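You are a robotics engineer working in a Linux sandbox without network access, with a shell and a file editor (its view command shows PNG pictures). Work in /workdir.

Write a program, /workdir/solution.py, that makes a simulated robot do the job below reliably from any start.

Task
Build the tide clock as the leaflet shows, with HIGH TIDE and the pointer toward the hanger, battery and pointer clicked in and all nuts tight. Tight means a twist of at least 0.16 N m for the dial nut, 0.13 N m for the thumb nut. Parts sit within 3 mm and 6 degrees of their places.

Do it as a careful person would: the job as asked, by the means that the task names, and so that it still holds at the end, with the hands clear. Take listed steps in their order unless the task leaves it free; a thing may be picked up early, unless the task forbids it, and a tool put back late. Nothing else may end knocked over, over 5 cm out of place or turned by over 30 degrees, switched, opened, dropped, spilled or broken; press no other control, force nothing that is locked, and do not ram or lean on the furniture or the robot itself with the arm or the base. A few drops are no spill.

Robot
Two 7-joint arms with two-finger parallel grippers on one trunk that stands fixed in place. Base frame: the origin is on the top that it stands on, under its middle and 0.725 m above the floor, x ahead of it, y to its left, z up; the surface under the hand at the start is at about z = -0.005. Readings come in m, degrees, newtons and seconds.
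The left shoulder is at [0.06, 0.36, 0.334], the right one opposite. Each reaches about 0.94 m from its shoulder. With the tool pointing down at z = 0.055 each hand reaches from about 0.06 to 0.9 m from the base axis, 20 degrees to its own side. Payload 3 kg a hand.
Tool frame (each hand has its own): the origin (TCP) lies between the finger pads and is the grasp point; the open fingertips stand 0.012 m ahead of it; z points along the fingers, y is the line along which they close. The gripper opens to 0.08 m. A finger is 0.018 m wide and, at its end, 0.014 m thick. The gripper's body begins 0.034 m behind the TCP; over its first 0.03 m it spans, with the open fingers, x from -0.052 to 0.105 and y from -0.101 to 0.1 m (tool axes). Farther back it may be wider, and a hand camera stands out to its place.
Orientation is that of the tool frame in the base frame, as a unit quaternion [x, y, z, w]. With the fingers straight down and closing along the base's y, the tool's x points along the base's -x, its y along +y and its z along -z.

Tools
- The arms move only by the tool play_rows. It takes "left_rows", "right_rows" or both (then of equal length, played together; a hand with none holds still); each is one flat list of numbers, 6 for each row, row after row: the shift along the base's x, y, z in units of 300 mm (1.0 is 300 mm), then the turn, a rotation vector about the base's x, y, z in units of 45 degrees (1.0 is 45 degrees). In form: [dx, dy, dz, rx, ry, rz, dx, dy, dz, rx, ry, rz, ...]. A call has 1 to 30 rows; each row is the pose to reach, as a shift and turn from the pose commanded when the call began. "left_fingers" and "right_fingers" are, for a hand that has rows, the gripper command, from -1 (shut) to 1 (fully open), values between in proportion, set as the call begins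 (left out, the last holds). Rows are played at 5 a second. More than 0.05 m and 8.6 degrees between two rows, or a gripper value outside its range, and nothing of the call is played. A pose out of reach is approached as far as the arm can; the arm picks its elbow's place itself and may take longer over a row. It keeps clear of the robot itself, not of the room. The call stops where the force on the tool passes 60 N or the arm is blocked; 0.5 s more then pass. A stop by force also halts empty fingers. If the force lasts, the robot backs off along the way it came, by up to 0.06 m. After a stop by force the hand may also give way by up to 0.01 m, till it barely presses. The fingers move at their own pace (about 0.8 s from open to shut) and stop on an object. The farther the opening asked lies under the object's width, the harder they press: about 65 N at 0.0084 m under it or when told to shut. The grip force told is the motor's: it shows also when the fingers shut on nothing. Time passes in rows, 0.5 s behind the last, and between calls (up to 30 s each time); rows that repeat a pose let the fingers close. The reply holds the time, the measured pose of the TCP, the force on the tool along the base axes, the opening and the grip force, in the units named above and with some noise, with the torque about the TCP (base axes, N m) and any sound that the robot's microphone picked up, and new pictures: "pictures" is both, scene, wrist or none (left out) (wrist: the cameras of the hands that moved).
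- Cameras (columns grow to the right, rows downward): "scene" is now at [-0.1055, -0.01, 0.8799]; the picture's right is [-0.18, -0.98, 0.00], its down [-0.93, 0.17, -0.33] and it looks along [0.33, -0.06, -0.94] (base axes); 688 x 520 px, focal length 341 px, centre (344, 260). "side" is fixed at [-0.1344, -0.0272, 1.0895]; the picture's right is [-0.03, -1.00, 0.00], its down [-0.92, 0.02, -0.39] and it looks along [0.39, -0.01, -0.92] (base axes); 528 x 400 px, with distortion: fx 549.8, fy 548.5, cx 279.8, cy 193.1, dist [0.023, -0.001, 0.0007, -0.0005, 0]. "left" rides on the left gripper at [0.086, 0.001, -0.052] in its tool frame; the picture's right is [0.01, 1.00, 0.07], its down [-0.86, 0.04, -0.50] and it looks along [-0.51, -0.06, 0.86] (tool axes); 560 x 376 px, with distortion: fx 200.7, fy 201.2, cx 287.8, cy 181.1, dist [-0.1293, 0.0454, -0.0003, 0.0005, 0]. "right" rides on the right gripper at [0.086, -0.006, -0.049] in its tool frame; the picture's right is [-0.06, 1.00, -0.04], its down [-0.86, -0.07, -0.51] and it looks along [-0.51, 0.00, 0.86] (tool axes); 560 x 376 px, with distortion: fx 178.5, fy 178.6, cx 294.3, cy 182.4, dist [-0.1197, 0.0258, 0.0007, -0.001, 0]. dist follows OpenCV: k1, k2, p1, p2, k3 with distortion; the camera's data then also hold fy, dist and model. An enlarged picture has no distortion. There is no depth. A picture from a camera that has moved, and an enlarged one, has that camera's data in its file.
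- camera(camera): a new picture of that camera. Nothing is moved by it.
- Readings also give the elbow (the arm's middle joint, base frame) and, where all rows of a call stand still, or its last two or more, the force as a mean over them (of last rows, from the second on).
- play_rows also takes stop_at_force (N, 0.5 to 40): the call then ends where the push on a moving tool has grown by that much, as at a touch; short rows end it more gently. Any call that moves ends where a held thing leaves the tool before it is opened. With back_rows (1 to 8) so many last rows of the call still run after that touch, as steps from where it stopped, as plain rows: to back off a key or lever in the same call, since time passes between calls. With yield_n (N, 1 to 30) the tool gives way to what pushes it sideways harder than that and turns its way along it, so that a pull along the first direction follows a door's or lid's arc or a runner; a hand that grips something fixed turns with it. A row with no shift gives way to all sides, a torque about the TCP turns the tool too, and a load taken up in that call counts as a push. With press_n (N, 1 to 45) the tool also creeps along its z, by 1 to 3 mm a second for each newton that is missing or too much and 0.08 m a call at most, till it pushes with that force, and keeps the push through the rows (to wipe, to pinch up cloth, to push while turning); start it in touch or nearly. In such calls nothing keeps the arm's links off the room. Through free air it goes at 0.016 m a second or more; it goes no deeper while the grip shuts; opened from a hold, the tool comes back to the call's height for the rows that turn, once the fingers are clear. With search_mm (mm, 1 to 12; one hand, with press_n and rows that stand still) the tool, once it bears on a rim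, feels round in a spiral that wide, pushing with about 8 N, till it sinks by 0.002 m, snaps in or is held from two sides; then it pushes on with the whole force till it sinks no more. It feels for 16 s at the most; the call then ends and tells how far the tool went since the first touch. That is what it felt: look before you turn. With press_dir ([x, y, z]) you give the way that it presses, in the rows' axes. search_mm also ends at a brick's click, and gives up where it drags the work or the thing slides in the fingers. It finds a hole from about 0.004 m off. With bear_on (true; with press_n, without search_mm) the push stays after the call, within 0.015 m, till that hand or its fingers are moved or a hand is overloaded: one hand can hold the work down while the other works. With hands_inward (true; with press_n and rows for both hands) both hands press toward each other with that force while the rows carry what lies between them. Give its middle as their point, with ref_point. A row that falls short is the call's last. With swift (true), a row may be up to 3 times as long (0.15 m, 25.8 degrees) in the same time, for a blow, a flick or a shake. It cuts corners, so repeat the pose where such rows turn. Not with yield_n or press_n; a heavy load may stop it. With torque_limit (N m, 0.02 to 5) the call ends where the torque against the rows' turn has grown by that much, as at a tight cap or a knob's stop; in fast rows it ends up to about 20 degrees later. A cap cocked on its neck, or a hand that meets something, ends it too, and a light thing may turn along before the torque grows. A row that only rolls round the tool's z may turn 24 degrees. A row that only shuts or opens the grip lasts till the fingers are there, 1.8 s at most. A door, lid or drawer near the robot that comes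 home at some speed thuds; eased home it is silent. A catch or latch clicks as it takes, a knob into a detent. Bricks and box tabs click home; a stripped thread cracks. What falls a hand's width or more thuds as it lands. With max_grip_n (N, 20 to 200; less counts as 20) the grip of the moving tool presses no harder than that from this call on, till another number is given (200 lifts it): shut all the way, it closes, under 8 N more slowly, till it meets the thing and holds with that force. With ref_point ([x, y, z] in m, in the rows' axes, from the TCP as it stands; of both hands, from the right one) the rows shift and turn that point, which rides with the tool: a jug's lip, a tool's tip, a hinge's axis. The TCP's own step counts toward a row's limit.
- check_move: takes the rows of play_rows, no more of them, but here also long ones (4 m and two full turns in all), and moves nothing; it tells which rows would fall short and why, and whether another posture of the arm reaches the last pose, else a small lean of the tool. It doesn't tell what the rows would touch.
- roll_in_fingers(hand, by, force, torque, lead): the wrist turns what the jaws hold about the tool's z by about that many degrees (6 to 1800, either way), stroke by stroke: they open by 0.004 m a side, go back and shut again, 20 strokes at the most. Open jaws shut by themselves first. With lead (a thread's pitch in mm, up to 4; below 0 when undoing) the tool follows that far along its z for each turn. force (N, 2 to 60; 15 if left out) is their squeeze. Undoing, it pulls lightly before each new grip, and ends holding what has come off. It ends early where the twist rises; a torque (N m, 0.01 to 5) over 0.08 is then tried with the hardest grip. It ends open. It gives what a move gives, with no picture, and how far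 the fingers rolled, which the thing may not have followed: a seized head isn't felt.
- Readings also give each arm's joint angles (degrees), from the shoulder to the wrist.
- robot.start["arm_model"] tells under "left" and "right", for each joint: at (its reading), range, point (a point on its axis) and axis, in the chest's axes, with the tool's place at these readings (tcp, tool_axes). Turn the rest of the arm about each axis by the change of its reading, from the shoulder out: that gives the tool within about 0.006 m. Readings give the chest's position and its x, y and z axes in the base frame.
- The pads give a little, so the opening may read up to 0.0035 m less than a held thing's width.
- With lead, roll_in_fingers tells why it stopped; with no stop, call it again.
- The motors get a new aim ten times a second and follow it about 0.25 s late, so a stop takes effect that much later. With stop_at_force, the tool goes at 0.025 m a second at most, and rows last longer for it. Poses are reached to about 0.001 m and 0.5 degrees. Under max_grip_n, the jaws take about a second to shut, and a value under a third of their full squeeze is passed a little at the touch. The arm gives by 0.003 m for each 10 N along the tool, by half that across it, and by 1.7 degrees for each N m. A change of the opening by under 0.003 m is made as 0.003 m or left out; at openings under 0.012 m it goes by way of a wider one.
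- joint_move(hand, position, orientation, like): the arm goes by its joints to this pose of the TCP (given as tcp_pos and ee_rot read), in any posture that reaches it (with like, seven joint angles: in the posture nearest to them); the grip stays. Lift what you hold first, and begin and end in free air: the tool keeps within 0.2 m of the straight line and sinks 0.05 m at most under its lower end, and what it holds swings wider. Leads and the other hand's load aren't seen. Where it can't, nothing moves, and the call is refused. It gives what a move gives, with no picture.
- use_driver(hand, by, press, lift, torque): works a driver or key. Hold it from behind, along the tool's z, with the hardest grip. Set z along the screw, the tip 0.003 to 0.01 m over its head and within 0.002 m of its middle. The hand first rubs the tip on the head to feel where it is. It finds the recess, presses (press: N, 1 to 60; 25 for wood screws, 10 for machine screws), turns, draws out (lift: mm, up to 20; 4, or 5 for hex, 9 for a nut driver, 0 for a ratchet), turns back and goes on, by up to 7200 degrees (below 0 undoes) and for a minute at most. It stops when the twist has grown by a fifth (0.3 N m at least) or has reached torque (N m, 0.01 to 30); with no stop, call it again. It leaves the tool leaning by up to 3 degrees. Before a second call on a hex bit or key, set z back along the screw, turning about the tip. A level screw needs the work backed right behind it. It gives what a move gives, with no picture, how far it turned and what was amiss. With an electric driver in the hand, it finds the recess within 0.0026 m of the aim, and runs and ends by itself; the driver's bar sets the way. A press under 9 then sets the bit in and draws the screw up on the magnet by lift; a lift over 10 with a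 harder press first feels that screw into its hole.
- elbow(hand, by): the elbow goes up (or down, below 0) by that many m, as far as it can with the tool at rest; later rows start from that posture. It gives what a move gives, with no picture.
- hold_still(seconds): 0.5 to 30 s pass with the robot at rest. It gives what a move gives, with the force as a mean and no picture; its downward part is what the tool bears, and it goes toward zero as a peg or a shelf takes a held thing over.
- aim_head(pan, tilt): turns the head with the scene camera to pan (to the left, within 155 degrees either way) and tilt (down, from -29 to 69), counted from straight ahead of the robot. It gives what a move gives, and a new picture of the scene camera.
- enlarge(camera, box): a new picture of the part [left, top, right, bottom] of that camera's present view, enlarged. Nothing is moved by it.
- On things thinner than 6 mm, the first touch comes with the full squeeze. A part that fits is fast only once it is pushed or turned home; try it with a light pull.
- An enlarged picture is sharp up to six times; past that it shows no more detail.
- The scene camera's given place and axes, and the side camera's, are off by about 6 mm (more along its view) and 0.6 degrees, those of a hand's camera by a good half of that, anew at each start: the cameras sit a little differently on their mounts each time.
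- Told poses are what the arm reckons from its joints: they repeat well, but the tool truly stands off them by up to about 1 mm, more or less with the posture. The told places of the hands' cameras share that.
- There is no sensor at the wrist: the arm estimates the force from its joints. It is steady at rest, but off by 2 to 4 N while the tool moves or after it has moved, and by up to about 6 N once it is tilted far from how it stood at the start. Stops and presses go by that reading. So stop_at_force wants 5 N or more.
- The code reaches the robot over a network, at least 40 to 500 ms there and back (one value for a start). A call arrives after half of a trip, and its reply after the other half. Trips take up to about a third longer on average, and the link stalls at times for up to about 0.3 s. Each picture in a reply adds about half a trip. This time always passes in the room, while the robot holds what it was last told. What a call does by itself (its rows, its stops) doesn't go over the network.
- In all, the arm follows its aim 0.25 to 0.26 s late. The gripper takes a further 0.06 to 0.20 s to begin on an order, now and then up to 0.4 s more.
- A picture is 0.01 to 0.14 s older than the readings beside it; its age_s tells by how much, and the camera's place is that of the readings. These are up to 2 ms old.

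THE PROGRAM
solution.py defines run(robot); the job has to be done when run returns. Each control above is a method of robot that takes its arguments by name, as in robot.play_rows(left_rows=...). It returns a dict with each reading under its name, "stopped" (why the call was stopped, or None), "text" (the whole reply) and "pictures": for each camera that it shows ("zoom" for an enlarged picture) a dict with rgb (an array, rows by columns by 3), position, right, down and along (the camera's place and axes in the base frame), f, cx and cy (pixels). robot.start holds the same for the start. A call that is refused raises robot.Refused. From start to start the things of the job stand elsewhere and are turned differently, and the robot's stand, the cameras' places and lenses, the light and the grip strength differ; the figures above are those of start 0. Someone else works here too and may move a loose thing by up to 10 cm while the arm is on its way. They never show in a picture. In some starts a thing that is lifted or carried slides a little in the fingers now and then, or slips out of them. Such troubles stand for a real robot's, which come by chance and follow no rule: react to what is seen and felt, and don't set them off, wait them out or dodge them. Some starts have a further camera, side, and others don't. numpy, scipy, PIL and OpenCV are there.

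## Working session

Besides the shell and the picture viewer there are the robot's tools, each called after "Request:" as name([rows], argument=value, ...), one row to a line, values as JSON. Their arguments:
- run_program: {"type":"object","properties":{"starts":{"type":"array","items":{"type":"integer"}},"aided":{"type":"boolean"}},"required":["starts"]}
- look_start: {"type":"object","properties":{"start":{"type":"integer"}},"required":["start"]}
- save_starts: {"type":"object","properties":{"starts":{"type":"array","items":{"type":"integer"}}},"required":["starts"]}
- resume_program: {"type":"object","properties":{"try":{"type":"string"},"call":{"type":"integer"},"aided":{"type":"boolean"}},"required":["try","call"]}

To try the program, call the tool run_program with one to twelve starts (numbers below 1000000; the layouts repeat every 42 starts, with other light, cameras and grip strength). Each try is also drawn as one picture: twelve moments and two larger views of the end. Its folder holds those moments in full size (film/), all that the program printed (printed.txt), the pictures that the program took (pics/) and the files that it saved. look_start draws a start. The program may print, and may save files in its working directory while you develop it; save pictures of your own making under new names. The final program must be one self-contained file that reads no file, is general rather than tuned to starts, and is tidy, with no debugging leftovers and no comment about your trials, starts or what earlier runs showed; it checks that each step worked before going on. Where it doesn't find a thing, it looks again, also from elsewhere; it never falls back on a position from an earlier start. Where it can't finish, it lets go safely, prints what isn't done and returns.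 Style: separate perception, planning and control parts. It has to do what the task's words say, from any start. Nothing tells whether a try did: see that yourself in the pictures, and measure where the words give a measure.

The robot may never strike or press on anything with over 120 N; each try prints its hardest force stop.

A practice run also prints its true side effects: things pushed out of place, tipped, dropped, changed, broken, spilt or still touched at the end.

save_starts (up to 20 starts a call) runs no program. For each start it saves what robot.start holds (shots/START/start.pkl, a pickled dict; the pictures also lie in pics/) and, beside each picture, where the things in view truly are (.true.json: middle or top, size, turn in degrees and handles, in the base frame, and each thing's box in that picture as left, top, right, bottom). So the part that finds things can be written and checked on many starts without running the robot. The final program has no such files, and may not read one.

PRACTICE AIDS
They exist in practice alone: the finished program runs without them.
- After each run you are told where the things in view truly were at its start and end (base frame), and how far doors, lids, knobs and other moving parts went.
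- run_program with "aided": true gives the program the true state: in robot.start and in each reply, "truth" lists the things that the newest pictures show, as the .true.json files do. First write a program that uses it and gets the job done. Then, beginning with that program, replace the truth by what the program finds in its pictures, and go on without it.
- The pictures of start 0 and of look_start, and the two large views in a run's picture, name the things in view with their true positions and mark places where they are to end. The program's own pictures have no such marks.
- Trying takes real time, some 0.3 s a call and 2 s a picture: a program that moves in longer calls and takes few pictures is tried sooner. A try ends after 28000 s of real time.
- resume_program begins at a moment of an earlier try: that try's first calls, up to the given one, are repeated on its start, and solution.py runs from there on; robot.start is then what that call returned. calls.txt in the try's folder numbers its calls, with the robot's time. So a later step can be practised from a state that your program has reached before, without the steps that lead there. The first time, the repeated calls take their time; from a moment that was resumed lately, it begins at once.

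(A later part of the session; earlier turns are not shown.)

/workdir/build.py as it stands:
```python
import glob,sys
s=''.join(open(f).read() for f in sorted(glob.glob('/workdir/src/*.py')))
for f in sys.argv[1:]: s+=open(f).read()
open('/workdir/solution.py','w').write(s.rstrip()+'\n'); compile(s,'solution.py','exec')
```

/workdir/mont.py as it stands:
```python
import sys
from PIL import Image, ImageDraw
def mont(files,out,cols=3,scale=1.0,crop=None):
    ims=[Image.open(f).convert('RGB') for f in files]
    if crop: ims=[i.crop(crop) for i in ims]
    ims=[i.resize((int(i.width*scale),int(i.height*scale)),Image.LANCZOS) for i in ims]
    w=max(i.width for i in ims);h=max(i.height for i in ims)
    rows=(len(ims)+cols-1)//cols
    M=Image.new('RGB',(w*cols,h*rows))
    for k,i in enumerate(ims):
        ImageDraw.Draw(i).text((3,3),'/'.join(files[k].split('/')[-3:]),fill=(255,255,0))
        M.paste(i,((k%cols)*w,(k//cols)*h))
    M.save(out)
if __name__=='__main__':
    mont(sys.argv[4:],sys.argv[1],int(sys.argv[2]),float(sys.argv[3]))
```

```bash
        for again in range(TRIES_PER_STEP):
            try:
                if again:
                    self.free_hands()
                    self.lookout.survey()
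                step()
                return True
            except (Setback, self.robot.Refused) as setback:
                print(f"Setback: {setback}")
        return False

    def begin(self):
        for arm in self.arms.values():
            arm.play(straight(arm.aim, arm.aim.at_height(max(arm.aim.p[2], 0.36))))
        self.lookout.survey()

    def finish(self):
        self.free_hands()
        for arm in self.arms.values():
            arm.park()


def run(robot):
    builder = Builder(robot)
    undone = list(SEATS)
    if builder.attempt(builder.begin):
        while undone and builder.attempt(lambda: builder.fit_part(undone[0])):
            undone.pop(0)
    builder.attempt(builder.finish)
    print("Not done: " + ", ".join(seat.name for seat in undone) if undone else "The tide clock is built.")


E
python - <<'E'
import sys; sys.path.insert(0,'dev')
from ed import *
sub('g_room.py','''    def clock_without(''','''    def gap(self, seat):
        """How far a part in the clock still stands above its seat."""
        return (self.fitted[seat][0][2] - seat.place[2]) * self.size * MM

    def clock_without(''')
sub('c_models.py','TABLE_SIZE = (0.83, 1.25)\n','TABLE_SIZE = (0.83, 1.25)\nNOMINAL_LEVEL = -0.005\n')
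E
cat > dev/x_log.py <<'E'
_run=run
def run(robot):
    import sys; sys.path.insert(0,'/workdir/dev')
    import hooks
    hooks.go(globals(),robot,_run)
E
cat > dev/hooks.py <<'E'
import sys,time,pickle,traceback,os,numpy as np,cv2
SKIP=('left_','right_','chest','head','clock','left joints','right joints')
def go(G,robot,main,stop_on_setback=False):
    log=open('log.txt','w',buffering=1); t0=time.time(); N=[0]; TR={}; depth=[0]; clock=[0]; out=sys.stdout
    def L(*a): print('%3d %4.0f'%(N[0],clock[0]),*a,file=log)
    G['L']=L; G['TR']=TR; G['N']=N
    def P(*a): L('PRINT',*a); print('[%d]'%N[0],*a,file=out)
    G['print']=P
    f3=lambda v,k=1000:'['+' '.join('%.1f'%(x*k) for x in v)+']'
    class Proxy:
        start=robot.start; Refused=robot.Refused
        def __reduce__(s): return (int,())
        def __getattr__(s,name):
            def call(**kw):
                N[0]+=1
                try: o=getattr(robot,name)(**kw)
                except robot.Refused as e: L('  . REFUSED',name,e); raise
                clock[0]=o.get('clock',clock[0])
                if o.get('truth') is not None: TR[N[0]]=o['truth']
                h=kw.get('hand') or next((h for h in('left','right') if h+'_rows' in kw),None)
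                ex=' | '.join(l for l in o['text'].split('\n') if not l.startswith(SKIP)).replace("the force on the tool changed by as much as was asked; the commanded pose now lies on the row's line, as far along as the tool got",'FORCE')
                if name=='check_move': L('  . check',h,'ok' if 'every row' in ex else ex[:260])
                elif h: L('  .',name[:5],h[0],len(kw.get(h+'_rows',()))//6,f3(o[h+'_tcp_pos']),'F',f3(o[h+'_ft_force'],1),'Tz',o[h+'_ft_torque'][2],'w%.1f'%(o[h+'_grip_width']*1e3),'q',np.round(o[h+'_joint angles']).astype(int).tolist(),ex[:200])
                else: L('  .',name,kw.get('camera',''))
                return o
            return call
    fits=[]; _fit=G['fit']
    def fit(body,views,free,screens=(),**k):
        F=_fit(body,views,free,screens,**k); fits.append((F,views,list(screens),body)); return F
    G['fit']=fit
    _look=G['Camera'].look
    def look(s,*a,**k): v=_look(s,*a,**k); v.n=N[0]; return v
    G['Camera'].look=look
    OFF={'case':('wooden clock case',-21),'movement':('clock movement',4),'dial':('tide dial',0),'ring':('porthole ring',0),'battery':('clock battery',0),'dial nut':('dial nut',0),'pointer':('clock pointer',-17),'thumb nut':('thumb nut',0)}
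    def kindname(b): return next((k.name for k in G['KINDS'] if k.shape is b.shape),'leaflet' if b.shape is G['LEAFLET'] else 'case')
    def err(b,n=None):
        name=kindname(b)
        if name not in OFF or not TR: return ''
        T=[t for k in ([n] if n in TR else sorted(TR)[-5:]) for t in TR[k] if t['name']==OFF[name][0]]
        if not T: return 'no-truth'
        d=lambda t:b.pose.p-np.array([*(np.array(t['centre'])+G['heading'](t['yaw']+90)*OFF[name][1]*b.size*.001)[:2],t['centre'][2]-.007*b.size if name=='battery' else t['foot_top_z'][0]])
        t=min(T,key=lambda t:np.linalg.norm(d(t))); sym=0 if 'nut' in name else 180 if name=='ring' else 360
        return 'ERR'+f3(d(t))+(' y%.1f'%G['wrap'](b.pose.yaw-t['yaw'],sym) if sym else '')+(' truetilt%d'%t['tilt'] if t['tilt'] else '')
    G['err']=err
    def show(b): return '%s %s yaw%.1f'%(kindname(b),f3(b.pose.p),b.pose.yaw)+(' tilt%.1f'%b.pose.tilt if b.pose.tilt>0.01 else '')
    def save(tag,F):
        os.makedirs('ov',exist_ok=True); ims={}
        for f,views,screens,_ in F:
            for v in views:
                im=ims.setdefault(getattr(v,'n',0),cv2.resize(v.rgb,None,fx=1.5,fy=1.5,interpolation=cv2.INTER_CUBIC))
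                t=G['Trace'](f.body,v,screens)
                if len(t.index):
                    for p,q in zip(t.pixels,t.nearest_edges(.0003)[1]):
                        c=((p+0.5)*1.5-0.5)*16; cv2.circle(im,(int(c[0]),int(c[1])),18,(0,255,0) if q>0.4 else (255,0,255),-1,cv2.LINE_AA,4)
        for n,im in ims.items(): cv2.imwrite('ov_%03d_%s.jpg'%(n,tag),im[...,::-1],[1,88])
    def hook(owner,name,mode):
        f=owner[name] if isinstance(owner,dict) else getattr(owner,name)
        def w(*a,**k):
            i=len(fits)
            if mode=='step': L('>>',name,*[getattr(x,'name',None) or getattr(getattr(x,'kind',None),'name','') for x in a[1:]],'real%.0f'%(time.time()-t0))
            if name=='fit_part':
                B=a[0]; G['BUILDER']=B
                class Pk(pickle.Pickler):
                    def persistent_id(s,o): return ids.get(id(o))
                ids={id(o):k for k,o in consts().items()}; Pk(open('state_%d.pkl'%N[0],'wb')).dump((B,a[1]))
            r=None
            try: r=f(*a,**k); return r
            finally:
                F=fits[i:]
                if mode=='fits':
                    for x,v,_,b0 in F: L(' ',name,show(x.body),'d',f3(x.body.pose.p-b0.pose.p),'sc%.2f n%d'%(x.score(),len(x.trust)),err(x.body,v[-1].n))
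                    save(name,F)
                if name=='find_again':
                    th=a[2]; L(' ',name,r,show(th.body),'sc%.2f'%th.score,err(th.body,a[3].n)); save(name,[x for x in F if x[0].body is th.body] or F[-1:])
                if name=='gather':
                    for th in a[0].room.things: L('  seen',show(th.body),'sc%.2f'%th.score,err(th.body))
                if name=='calibrate':
                    L('  calib',a[1].hand,f3(a[1].camera.error[:3]),np.round(a[1].camera.error[3:],2),'size%.4f level%.1f'%(a[0].room.size,a[0].room.level*1e3),['%.2f'%x[0].score() for x in F[-8:]],err(a[0].room.clock.body)); save(name,[x for x in F if len(x[1])>2][-1:])
                if name=='choose' and r: m=r[0]; L('  move',m.hand,'clock' if m.into_clock else 'table',np.round(m.grip.spot,1),m.grip.yaw,'pitch',m.grip.pitch,'cost%.2f'%m.cost)
                if name in('gauge_nut','watch_turning','tighten','push_home'): L('  =',name,r if r is None or isinstance(r,(bool,np.bool_)) else '%.2f'%(r*(1e3 if name=='gauge_nut' else 1)))
                if name=='lower_into' and a[1].load: L('  landed at %.2f'%a[0].room.clock.body.to_drawing(a[1].carried.pose.p)[2],'off',f3(a[1].carried.pose.p-a[0].room.seated(a[2]).pose.p))
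                if name=='fit_part': del fits[:]
        if isinstance(owner,dict): owner[name]=w
        else: setattr(owner,name,w)
    proxy=Proxy()
    def consts():
        C={'robot':proxy}
        for k,o in G.items():
            if isinstance(o,type) and o.__module__==G['Pose'].__module__: C[k]=o
        for k in (G['CASE'],*G['KINDS']): C['kind '+k.name]=k; C['shape '+k.name]=k.shape
        for s in G['SEATS']: C['seat '+s.name]=s
        return C
    def restore(path):
        C=consts()
        class U(pickle.Unpickler):
            def persistent_load(s,k): return C[k]
        N[0]=int(path.split('_')[-1][:-4]); return U(open(path,'rb')).load()
    G['restore']=restore
    for n in('track_clock','line_up','inspect','watch_turning','gauge_nut'): hook(G['Lookout'],n,'fits')
    hook(G,'triangulate','fits')
    for n in('find_again','gather'): hook(G['Lookout'],n,'')
    for n in('survey','search_table','calibrate','study'): hook(G['Lookout'],n,'step')
    for n in('fit_part','choose','take','set_down','bring_over','lower_into','press_battery','push_home','screw_down','tighten','free_hands'):
        if hasattr(G['Builder'],n): hook(G['Builder'],n,'step')
    try: main(proxy)
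    except Exception: P(traceback.format_exc()[-900:])
    L('END real%.0f'%(time.time()-t0)); pickle.dump(TR,open('truth.pkl','wb'))
E
cat > dev/x_once.py <<'E'
TRIES_PER_STEP=1
E
python build.py dev/x_once.py dev/x_log.py && python -m pyflakes solution.py 2>/dev/null | head
```

```text
(no output)
```

Request:
run_program(starts=[2], aided=true)

```text
start 2: the program ran to its end; ended at 113 s after 104 calls; force stops 0; side effects: none; picture: runs/024_start2/film.png
truly, at the start (base frame, m): wooden clock case middle [0.404, -0.071, 0.024], turned -134.0 degrees; clock movement middle [0.309, 0.097, 0.016], turned -59.0 degrees; tide dial middle [0.352, 0.239, -0.002], turned -94.0 degrees; porthole ring middle [0.431, -0.289, 0.001], turned 33.0 degrees; clock battery middle [0.165, 0.15, -0.001], turned -54.0 degrees; dial nut middle [0.309, -0.362, -0.004], turned -18.0 degrees; clock pointer middle [0.255, -0.187, -0.002], turned -139.0 degrees; thumb nut middle [0.249, 0.019, -0.002], turned -95.0 degrees; thumb nut middle [0.208, -0.102, -0.002], turned -155.0 degrees; leaflet middle [0.643, 0.037, 0.13], turned -82.0 degrees
truly, at the end (base frame, m): wooden clock case middle [0.404, -0.072, 0.024], turned -134.0 degrees; clock movement middle [0.386, -0.055, 0.021], turned -134.0 degrees; tide dial middle [0.352, 0.239, -0.002], turned -94.0 degrees; porthole ring middle [0.431, -0.289, 0.001], turned 33.0 degrees; clock battery middle [0.374, -0.043, 0.016], turned -134.0 degrees; dial nut middle [0.309, -0.362, -0.004], turned -18.0 degrees; clock pointer middle [0.255, -0.187, -0.002], turned -139.0 degrees; thumb nut middle [0.249, 0.019, -0.002], turned -95.0 degrees; thumb nut middle [0.208, -0.102, -0.002], turned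 -155.0 degrees
[98] Setback: the battery does not sit as it should
[104] Not done: battery, dial, dial nut, pointer, ring, first thumb nut, second thumb nut
```

```bash
cd /workdir && cut -c1-190 runs/024_start2/log.txt
```

```text
  1    1   . play_ l 3 [515.7 216.2 359.7] F [0.6 -0.4 0.6] Tz 0.03 w80.0 q [-4, -14, 20, 129, 5, 64, 13] 
  2    2   . play_ r 2 [576.9 -203.7 360.7] F [0.4 -0.3 -1.3] Tz 0.12 w80.0 q [12, -2, 5, 117, 0, 65, 17] 
  2    2 >> survey real2
  3    2   . check left ok
  4    4   . play_ l 6 [399.7 359.8 530.2] F [1.9 0.0 0.2] Tz 0.02 w80.0 q [-8, -38, 5, 125, 3, 93, -4] 
  5    5   . joint l 0 [399.8 359.6 530.2] F [-0.7 0.8 1.0] Tz -0.03 w80.0 q [0, -38, 0, 125, 0, 93, 0] 
  6    5   . check right ok
  7    7   . play_ r 7 [399.6 -359.8 530.0] F [0.3 0.0 -0.4] Tz 0.2 w80.0 q [6, -38, -4, 125, -2, 93, 3] 
  8    8   . joint r 0 [399.8 -359.9 529.9] F [0.6 -0.4 -0.2] Tz 0.24 w80.0 q [1, -38, 0, 125, 0, 93, 0] 
  9    9   . aim_head 
 10    9   . enlarge scene
 11    9   . enlarge scene
 12    9   . enlarge scene
 13    9   . enlarge scene
 14    9   . enlarge scene
 15    9   . enlarge scene
 16    9   . enlarge scene
 17    9   . enlarge scene
 17    9   seen case [398.5 -58.2 -5.0] yaw-133.5 sc0.64 ERR[9.3 -1.5 3.0] y0.5
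 17    9   seen ring [440.5 -291.0 -5.0] yaw32.2 sc0.89 ERR[9.5 -2.0 3.0] y-0.8
 17    9   seen dial [362.6 238.5 -5.0] yaw-94.6 sc0.92 ERR[10.6 -0.5 3.0] y-0.6
 17    9   seen movement [322.2 98.7 -5.0] yaw-59.4 sc0.78 ERR[9.8 -0.3 3.0] y-0.4
 17    9   seen battery [174.0 150.1 -5.0] yaw-54.8 sc0.85 ERR[9.0 0.1 2.9] y-0.8 truetilt11
 17    9   seen pointer [252.1 -175.0 -5.0] yaw-139.3 sc0.90 ERR[8.0 -0.6 3.0] y-0.3
 17    9   seen thumb nut [257.3 18.1 -5.0] yaw0.0 sc0.89 ERR[8.3 -0.9 3.0]
 17    9   seen thumb nut [216.1 -102.3 -5.0] yaw0.0 sc0.89 ERR[8.1 -0.3 3.0]
 17    9   seen dial nut [316.8 -363.5 -5.0] yaw0.0 sc0.88 ERR[7.8 -1.5 3.0]
 17    9   seen rest [256.4 196.8 -5.0] yaw96.8 sc0.86 
 17    9 >> fit_part movement real32
 17    9 >> choose movement movement real32
 17    9 >> calibrate  real33
 17    9 >> study  case   real33
 18    9   . check right ok
 19   30   . play_ r 11 [420.2 -68.9 197.4] F [-0.4 -1.1 0.7] Tz 0.2 w0.0 q [6, -2, 33, 143, 2, 39, 61] 
 20   30   . enlarge right
 20   30   find_again True case [395.4 -56.9 -5.0] yaw-134.4 sc0.52 ERR[6.3 -0.2 3.0] y-0.4
 21   30   . check right ok
 22   34   . play_ r 13 [408.3 -51.1 123.6] F [1.0 -1.5 -1.1] Tz 0.36 w0.0 q [6, 10, 34, 144, -12, 28, -16] 
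 23   34   . enlarge right
 24   34   . check right ok
 25   38   . play_ r 12 [385.6 -56.9 211.2] F [1.6 -1.1 0.5] Tz 0.15 w0.0 q [5, -9, 38, 146, 8, 40, -120] 
 26   38   . enlarge right
 27   38   . check right ok
 28   40   . play_ r 9 [391.5 -69.6 123.0] F [-0.3 -2.8 1.2] Tz 0.3 w0.0 q [5, 7, 35, 149, -9, 26, -169] 
 29   40   . enlarge right
 30   40   . check right ok
 31   45   . play_ r 18 [390.3 -129.8 54.5] F [-0.1 -0.4 0.7] Tz 0.22 w0.0 q [17, 15, 14, 154, -16, 12, -45] 
 32   48   . play_ r 24 [390.8 -129.8 36.8] F [0.4 -1.1 -0.7] Tz 0.34 w0.0 q [20, 18, 11, 153, -20, 10, -42] stopped in row 15 (right hand): FORCE
 33   49   . play_ r 1 [391.0 -129.8 36.4] F [-0.3 -2.7 4.5] Tz 0.34 w0.0 q [20, 18, 11, 153, -20, 10, -42] 
 34   50   . play_ r 3 [390.6 -130.0 85.2] F [0.0 -2.8 -0.7] Tz 0.13 w0.0 q [13, 8, 20, 155, -9, 17, -50] 
 35   50   . enlarge right
 35   50   calib right [-0.5 -0.6 -8.0] [ 0.15 -0.38 -0.05] size0.9745 level-7.8 ['0.88', '0.83', '0.83', '0.87', '0.88', '0.86', '0.89', '0.68'] ERR[-0.5 -0.5 0.2] y0.4
 36   50   . check right ok
 36   50 >> study  movement   real62
 37   50   . check right ok
 38   53   . play_ r 8 [279.3 150.6 104.1] F [0.3 -2.5 -0.2] Tz 0.1 w16.9 q [37, 26, 29, 125, -22, 34, -38] 
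 39   53   . enlarge right
 39   53   find_again True movement [312.1 98.8 -7.8] yaw-59.3 sc0.74 ERR[-0.3 -0.2 0.2] y-0.3
 40   53   . check right ok
 40   53   move right clock [ 0  0 28] 0 pitch 0.0 cost0.06
 40   53 >> take  movement  real66
 41   53   . check right ok
 42   55   . play_ r 3 [311.5 98.0 53.9] F [0.7 -1.6 1.0] Tz 0.14 w16.9 q [34, 28, 24, 131, -26, 25, -41] 
 43   55   . enlarge right
 43   55   triangulate movement [311.9 98.7 -6.8] yaw-58.8 d [-0.1 -0.0 1.0] sc0.58 n317 ERR[-0.4 -0.3 1.2] y0.2
 43   55   triangulate movement [311.8 98.7 -6.8] yaw-58.8 d [-0.1 0.0 0.0] sc0.71 n172 ERR[-0.5 -0.3 1.2] y0.2
 44   56   . play_ r 1 [311.7 98.2 54.3] F [0.9 -1.4 0.8] Tz 0.1 w16.9 q [34, 28, 24, 131, -26, 26, -41] 
 45   59   . play_ r 10 [312.0 98.7 32.3] F [1.0 -1.1 0.6] Tz 0.19 w16.9 q [36, 32, 22, 130, -29, 24, -39] 
 46   60   . play_ r 1 [311.9 98.7 32.2] F [0.8 -1.6 0.5] Tz 0.19 w5.8 q [36, 32, 22, 129, -29, 24, -40] 
 47   61   . play_ r 4 [311.5 98.5 108.6] F [1.1 -1.7 -0.6] Tz 0.12 w5.8 q [29, 21, 30, 132, -20, 31, -46] 
 47   61 >> bring_over  movement real73
 48   61   . check right ok
 49   64   . play_ r 10 [389.2 -57.1 112.8] F [0.9 -0.6 -0.7] Tz 0.09 w5.8 q [24, 8, 17, 148, -6, 25, 0] 
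 50   64   . enlarge right
 50   64   track_clock case [388.6 -57.4 -7.6] yaw-133.6 d [-0.1 -0.1 0.1] sc0.86 n198 ERR[-0.6 -0.6 0.4] y0.4
 51   64   . enlarge right
 51   64   line_up movement [389.4 -57.3 73.7] yaw-133.8 tilt0.3 d [0.3 -0.2 -0.1] sc0.59 n109 ERR[-0.4 0.4 0.7] y0.2
 51   64   line_up movement [389.8 -56.4 72.4] yaw-133.9 tilt0.2 d [0.7 0.7 -1.4] sc0.63 n112 ERR[0.0 1.3 -0.6] y0.1
 51   64 >> lower_into  movement real78
 52   65   . play_ r 3 [388.3 -57.1 45.1] F [-0.5 -0.2 -0.1] Tz 0.25 w5.8 q [28, 20, 12, 146, -15, 15, 7] 
 53   68   . play_ r 8 [388.2 -56.8 38.2] F [-0.6 -0.5 0.0] Tz 0.26 w5.8 q [29, 22, 11, 145, -16, 14, 7] stopped in row 8 (right hand): FORCE
 54   68   . play_ r 1 [388.5 -56.8 38.2] F [-0.5 1.2 3.7] Tz 0.26 w5.8 q [29, 22, 10, 145, -16, 14, 8] 
 54   68   landed at 6.90 off [0.2 0.4 0.9]
 55   69   . play_ r 1 [388.7 -57.7 38.1] F [-1.2 1.9 0.5] Tz 0.28 w5.8 q [29, 22, 11, 145, -16, 14, 7] 
 56   70   . play_ r 1 [388.7 -57.8 38.0] F [-0.9 1.1 -0.2] Tz 0.25 w11.8 q [29, 22, 11, 145, -16, 14, 7] 
 57   71   . play_ r 3 [388.7 -57.5 103.0] F [-0.2 0.3 0.3] Tz 0.02 w11.8 q [23, 10, 18, 148, -7, 23, 0] 
 58   71   . enlarge right
 58   71   track_clock case [388.2 -57.2 -8.0] yaw-133.8 d [0.3 0.2 -0.4] sc0.87 n245 ERR[-1.1 -0.4 -0.0] y0.2
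 59   71   . enlarge right
 59   71   inspect case [388.2 -57.2 -8.0] yaw-133.8 d [0.3 0.2 -0.4] sc0.87 n245 ERR[-1.1 -0.4 -0.0] y0.2
 59   71   inspect movement [388.9 -57.4 -2.2] yaw-133.2 d [0.2 0.2 0.0] sc0.66 n176 ERR[0.1 0.3 -0.2] y0.8
 59   71 >> fit_part battery real87
 59   71 >> choose battery battery real87
 60   71   . check right ok
 60   71 >> study  battery   real87
 61   71   . check right right hand would fall short: row 11 (row 11: the arm would meet the other arm; short by 0.016 m and 3.0 degrees; no clear posture reaches the last pose from here; it
 62   71   . check right right hand would fall short: row 21 (row 21: the arm would meet the other arm; short by 0.016 m and 0.0 degrees; no clear posture reaches the last pose from here; it
 63   71   . check right right hand would fall short: row 21 (row 21: the arm would meet the other arm; short by 0.018 m and 0.0 degrees; no clear posture reaches the last pose from here; it
 64   71   . check right right hand would fall short: row 23 (row 23: the arm would meet the other arm; short by 0.016 m and 0.0 degrees; no clear posture reaches the last pose from here; it
 65   71   . check right right hand would fall short: row 13, 14, 15 (row 13: the arm would meet the other arm; short by 0.02 m and 4.0 degrees; no clear posture reaches the last pose from h
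 66   71   . check right right hand would fall short: row 23, 24, 25 (row 23: the arm would meet the other arm; short by 0.02 m and 0.0 degrees; no clear posture reaches the last pose from h
 67   71   . check right ok
 68   75   . play_ r 10 [158.5 226.7 90.5] F [1.7 -1.3 -0.1] Tz 0.07 w22.9 q [52, 33, 28, 116, -25, 37, 2] 
 69   75   . enlarge right
 69   75   find_again True battery [164.2 150.7 -7.8] yaw-54.4 sc0.80 ERR[-0.8 0.7 0.1] y-0.4 truetilt11
 70   75   . check right ok
 70   75   move right clock [-18.8   0.    4. ] 0 pitch 0.0 cost1.02
 70   75 >> take  battery  real93
 71   75   . check right ok
 72   78   . play_ r 7 [153.3 165.3 24.0] F [0.2 -1.7 1.1] Tz 0.28 w22.9 q [49, 36, 27, 126, -38, 26, -19] 
 73   78   . enlarge right
 73   78   triangulate battery [164.9 151.2 -8.0] yaw-54.6 d [0.8 0.6 -0.2] sc0.43 n209 ERR[-0.1 1.2 -0.1] y-0.6 truetilt11
 73   78   triangulate battery [164.1 150.6 -2.1] yaw-54.3 d [0.0 0.5 -0.2] sc0.29 n209 ERR[-0.9 0.6 5.8] y-0.3 truetilt11
 73   78   triangulate battery [164.9 151.2 -8.0] yaw-54.6 d [-0.0 0.0 0.0] sc0.66 n110 ERR[-0.1 1.2 -0.1] y-0.6 truetilt11
 74   78   . play_ r 1 [154.5 165.6 23.7] F [0.4 -1.5 1.6] Tz 0.25 w22.9 q [49, 36, 27, 126, -38, 26, -19] 
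 75   80   . play_ r 7 [154.0 165.7 7.4] F [0.7 0.0 0.7] Tz 0.31 w22.9 q [50, 38, 25, 125, -40, 24, -18] 
 76   82   . play_ r 1 [154.0 165.7 7.4] F [1.2 -0.1 0.9] Tz 0.28 w12.0 q [50, 38, 25, 125, -40, 24, -18] 
 77   83   . play_ r 4 [154.2 165.4 85.7] F [-1.0 -1.1 -0.8] Tz 0.05 w12.0 q [43, 27, 34, 129, -30, 31, -24] 
 77   83 >> bring_over  battery real100
 78   83   . check right ok
 79   86   . play_ r 11 [386.5 -30.2 89.2] F [-0.5 -0.1 -0.7] Tz 0.13 w12.0 q [26, 15, 18, 144, -12, 23, 8] 
 80   86   . enlarge right
 80   86   track_clock case [387.7 -57.3 -7.9] yaw-134.1 d [0.3 -0.2 0.1] sc0.74 n388 ERR[-1.6 -0.5 0.1] y-0.1
 81   86   . enlarge right
 81   86   line_up battery [373.8 -43.7 73.6] yaw-134.0 tilt0.7 d [-0.2 -0.3 -0.3] sc0.80 n89 ERR[0.8 0.3 -0.6] y-0.0 truetilt11
 81   86   line_up battery [373.6 -43.9 73.8] yaw-134.1 tilt1.2 d [0.2 0.0 -0.1] sc0.83 n89 ERR[0.6 0.1 -0.4] y-0.1 truetilt11
 81   86   line_up movement [389.2 -57.6 -2.0] yaw-133.5 d [0.9 0.0 0.0] sc0.56 n174 ERR[0.4 0.1 -0.0] y0.5
 81   86 >> lower_into  battery real105
 82   87   . play_ r 3 [387.2 -30.1 37.3] F [0.1 -1.6 -0.4] Tz 0.32 w12.0 q [30, 23, 12, 142, -19, 15, 13] 
 83   90   . play_ r 7 [387.5 -29.6 30.6] F [0.0 -1.8 0.6] Tz 0.24 w12.0 q [31, 25, 11, 142, -20, 15, 14] stopped in row 7 (right hand): FORCE
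 84   90   . play_ r 1 [387.6 -29.5 30.6] F [-0.7 -2.8 5.6] Tz 0.23 w12.0 q [31, 25, 11, 142, -20, 15, 14] 
 84   90   landed at 23.29 off [0.4 0.5 6.6]
 85   91   . play_ r 1 [387.5 -30.1 30.6] F [0.3 -1.3 0.9] Tz 0.19 w12.0 q [30, 24, 11, 142, -20, 14, 14] 
 86   92   . play_ r 1 [387.5 -30.1 30.6] F [0.2 -1.5 0.5] Tz 0.2 w18.0 q [31, 24, 11, 142, -20, 14, 14] 
 87   93   . play_ r 3 [387.1 -30.5 103.1] F [-0.6 -1.1 -1.1] Tz 0.06 w18.0 q [25, 12, 19, 144, -10, 24, 7] 
 87   93 >> press_battery  battery real114
 88   93   . check right ok
 89   96   . play_ r 14 [371.8 -40.8 60.0] F [0.9 -1.1 0.3] Tz 0.2 w0.0 q [13, 20, 28, 145, -29, 19, -69] 
 90   97   . play_ r 1 [371.4 -40.4 44.2] F [0.7 -0.6 0.0] Tz 0.2 w0.0 q [15, 23, 25, 144, -33, 17, -66] 
 91   99   . play_ r 9 [372.3 -40.8 40.2] F [0.4 -1.6 -0.1] Tz 0.18 w0.0 q [16, 23, 24, 144, -34, 17, -66] stopped in row 5 (right hand): FORCE
 92  100   . play_ r 1 [372.2 -40.5 40.1] F [1.1 -2.8 5.3] Tz 0.17 w0.0 q [16, 23, 24, 144, -34, 17, -66] 
 92  100 >> push_home   real121
 93  100   . play_ r 1 [372.5 -40.2 39.7] F [-0.2 -2.7 7.1] Tz 0.15 w0.0 q [16, 24, 24, 144, -34, 17, -66] 
 94  101   . play_ r 2 [372.3 -40.1 37.6] F [1.5 -1.1 5.3] Tz 0.22 w0.0 q [16, 24, 23, 144, -34, 16, -65] 
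 95  102   . play_ r 3 [372.2 -40.3 35.3] F [-2.0 -2.5 13.2] Tz 0.22 w0.0 q [17, 24, 23, 144, -35, 16, -65] heard: snap
 95  102   = push_home True
 96  104   . play_ r 3 [371.5 -41.1 102.9] F [1.5 -0.7 -0.9] Tz 0.09 w0.0 q [6, 12, 37, 147, -18, 24, -77] 
 97  104   . enlarge right
 97  104   track_clock case [388.6 -57.7 -8.0] yaw-133.8 d [0.2 0.3 -0.1] sc0.66 n398 ERR[-0.7 0.0 -0.0] y0.2
 98  104   . enlarge right
 98  104   inspect case [388.6 -57.7 -8.0] yaw-133.8 d [0.2 0.3 -0.1] sc0.66 n398 ERR[-0.7 0.0 -0.0] y0.2
 98  104   inspect battery [373.2 -41.9 8.1] yaw-133.9 d [0.3 -0.0 0.0] sc0.72 n97 ERR[-0.8 1.1 -1.1] y0.1 truetilt11
 98  104 PRINT Setback: the battery does not sit as it should
 98  104 >> free_hands real128
 99  105   . play_ r 1 [371.7 -40.9 102.6] F [1.6 -0.8 -1.0] Tz 0.1 w0.0 q [6, 12, 37, 147, -18, 24, -77] 
100  106   . play_ r 1 [371.7 -40.9 102.6] F [1.5 -0.7 -1.0] Tz 0.09 w18.0 q [6, 12, 37, 147, -18, 24, -77] 
101  107   . play_ r 1 [371.7 -40.9 102.6] F [1.5 -0.7 -1.0] Tz 0.1 w18.0 q [6, 12, 37, 147, -18, 24, -77] 
102  107   . check right ok
103  111   . play_ r 19 [399.9 -360.0 531.0] F [0.9 -0.8 -1.2] Tz -0.01 w18.0 q [-30, -41, 19, 124, 12, 95, -14] 
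104  113   . joint r 0 [400.3 -359.8 529.7] F [0.5 -1.8 0.4] Tz 0.16 w18.0 q [0, -38, 0, 125, 0, 93, 0] 
104  113 PRINT Not done: battery, dial, dial nut, pointer, ring, first thumb nut, second thumb nut
104  113 END real135
```

```bash
cd /workdir
cat > lg <<'E'
#!/bin/bash
f=$(ls -d /workdir/runs/$1*/ | head -1)log.txt
awk -v a=${2:-0} -v b=${3:-99999} '$1>=a && $1<=b' $f | if [ -z "$4" ]; then grep -v '   \. \|inspect case'; else sed 's/ q \[[^]]*\]//'; fi | cut -c1-${W:-170}
E
chmod +x lg; cd runs/024_start2; ls ov_*; python ../../mont.py /tmp/m1.png 3 0.75 ov_039_tri* ov_043* ov_051* ov_069_tri* ov_073* ov_080* ov_081* ov_097_tr* ov_020_f*
```

```text
ov_020_calibrate.jpg
ov_020_find_again.jpg
ov_023_calibrate.jpg
ov_026_calibrate.jpg
ov_029_calibrate.jpg
ov_035_calibrate.jpg
ov_039_find_again.jpg
ov_039_triangulate.jpg
ov_043_triangulate.jpg
ov_050_track_clock.jpg
ov_051_line_up.jpg
ov_058_inspect.jpg
ov_058_track_clock.jpg
ov_059_inspect.jpg
ov_069_find_again.jpg
ov_069_triangulate.jpg
ov_073_triangulate.jpg
ov_080_track_clock.jpg
ov_081_line_up.jpg
ov_097_inspect.jpg
ov_097_track_clock.jpg
ov_098_inspect.jpg
```

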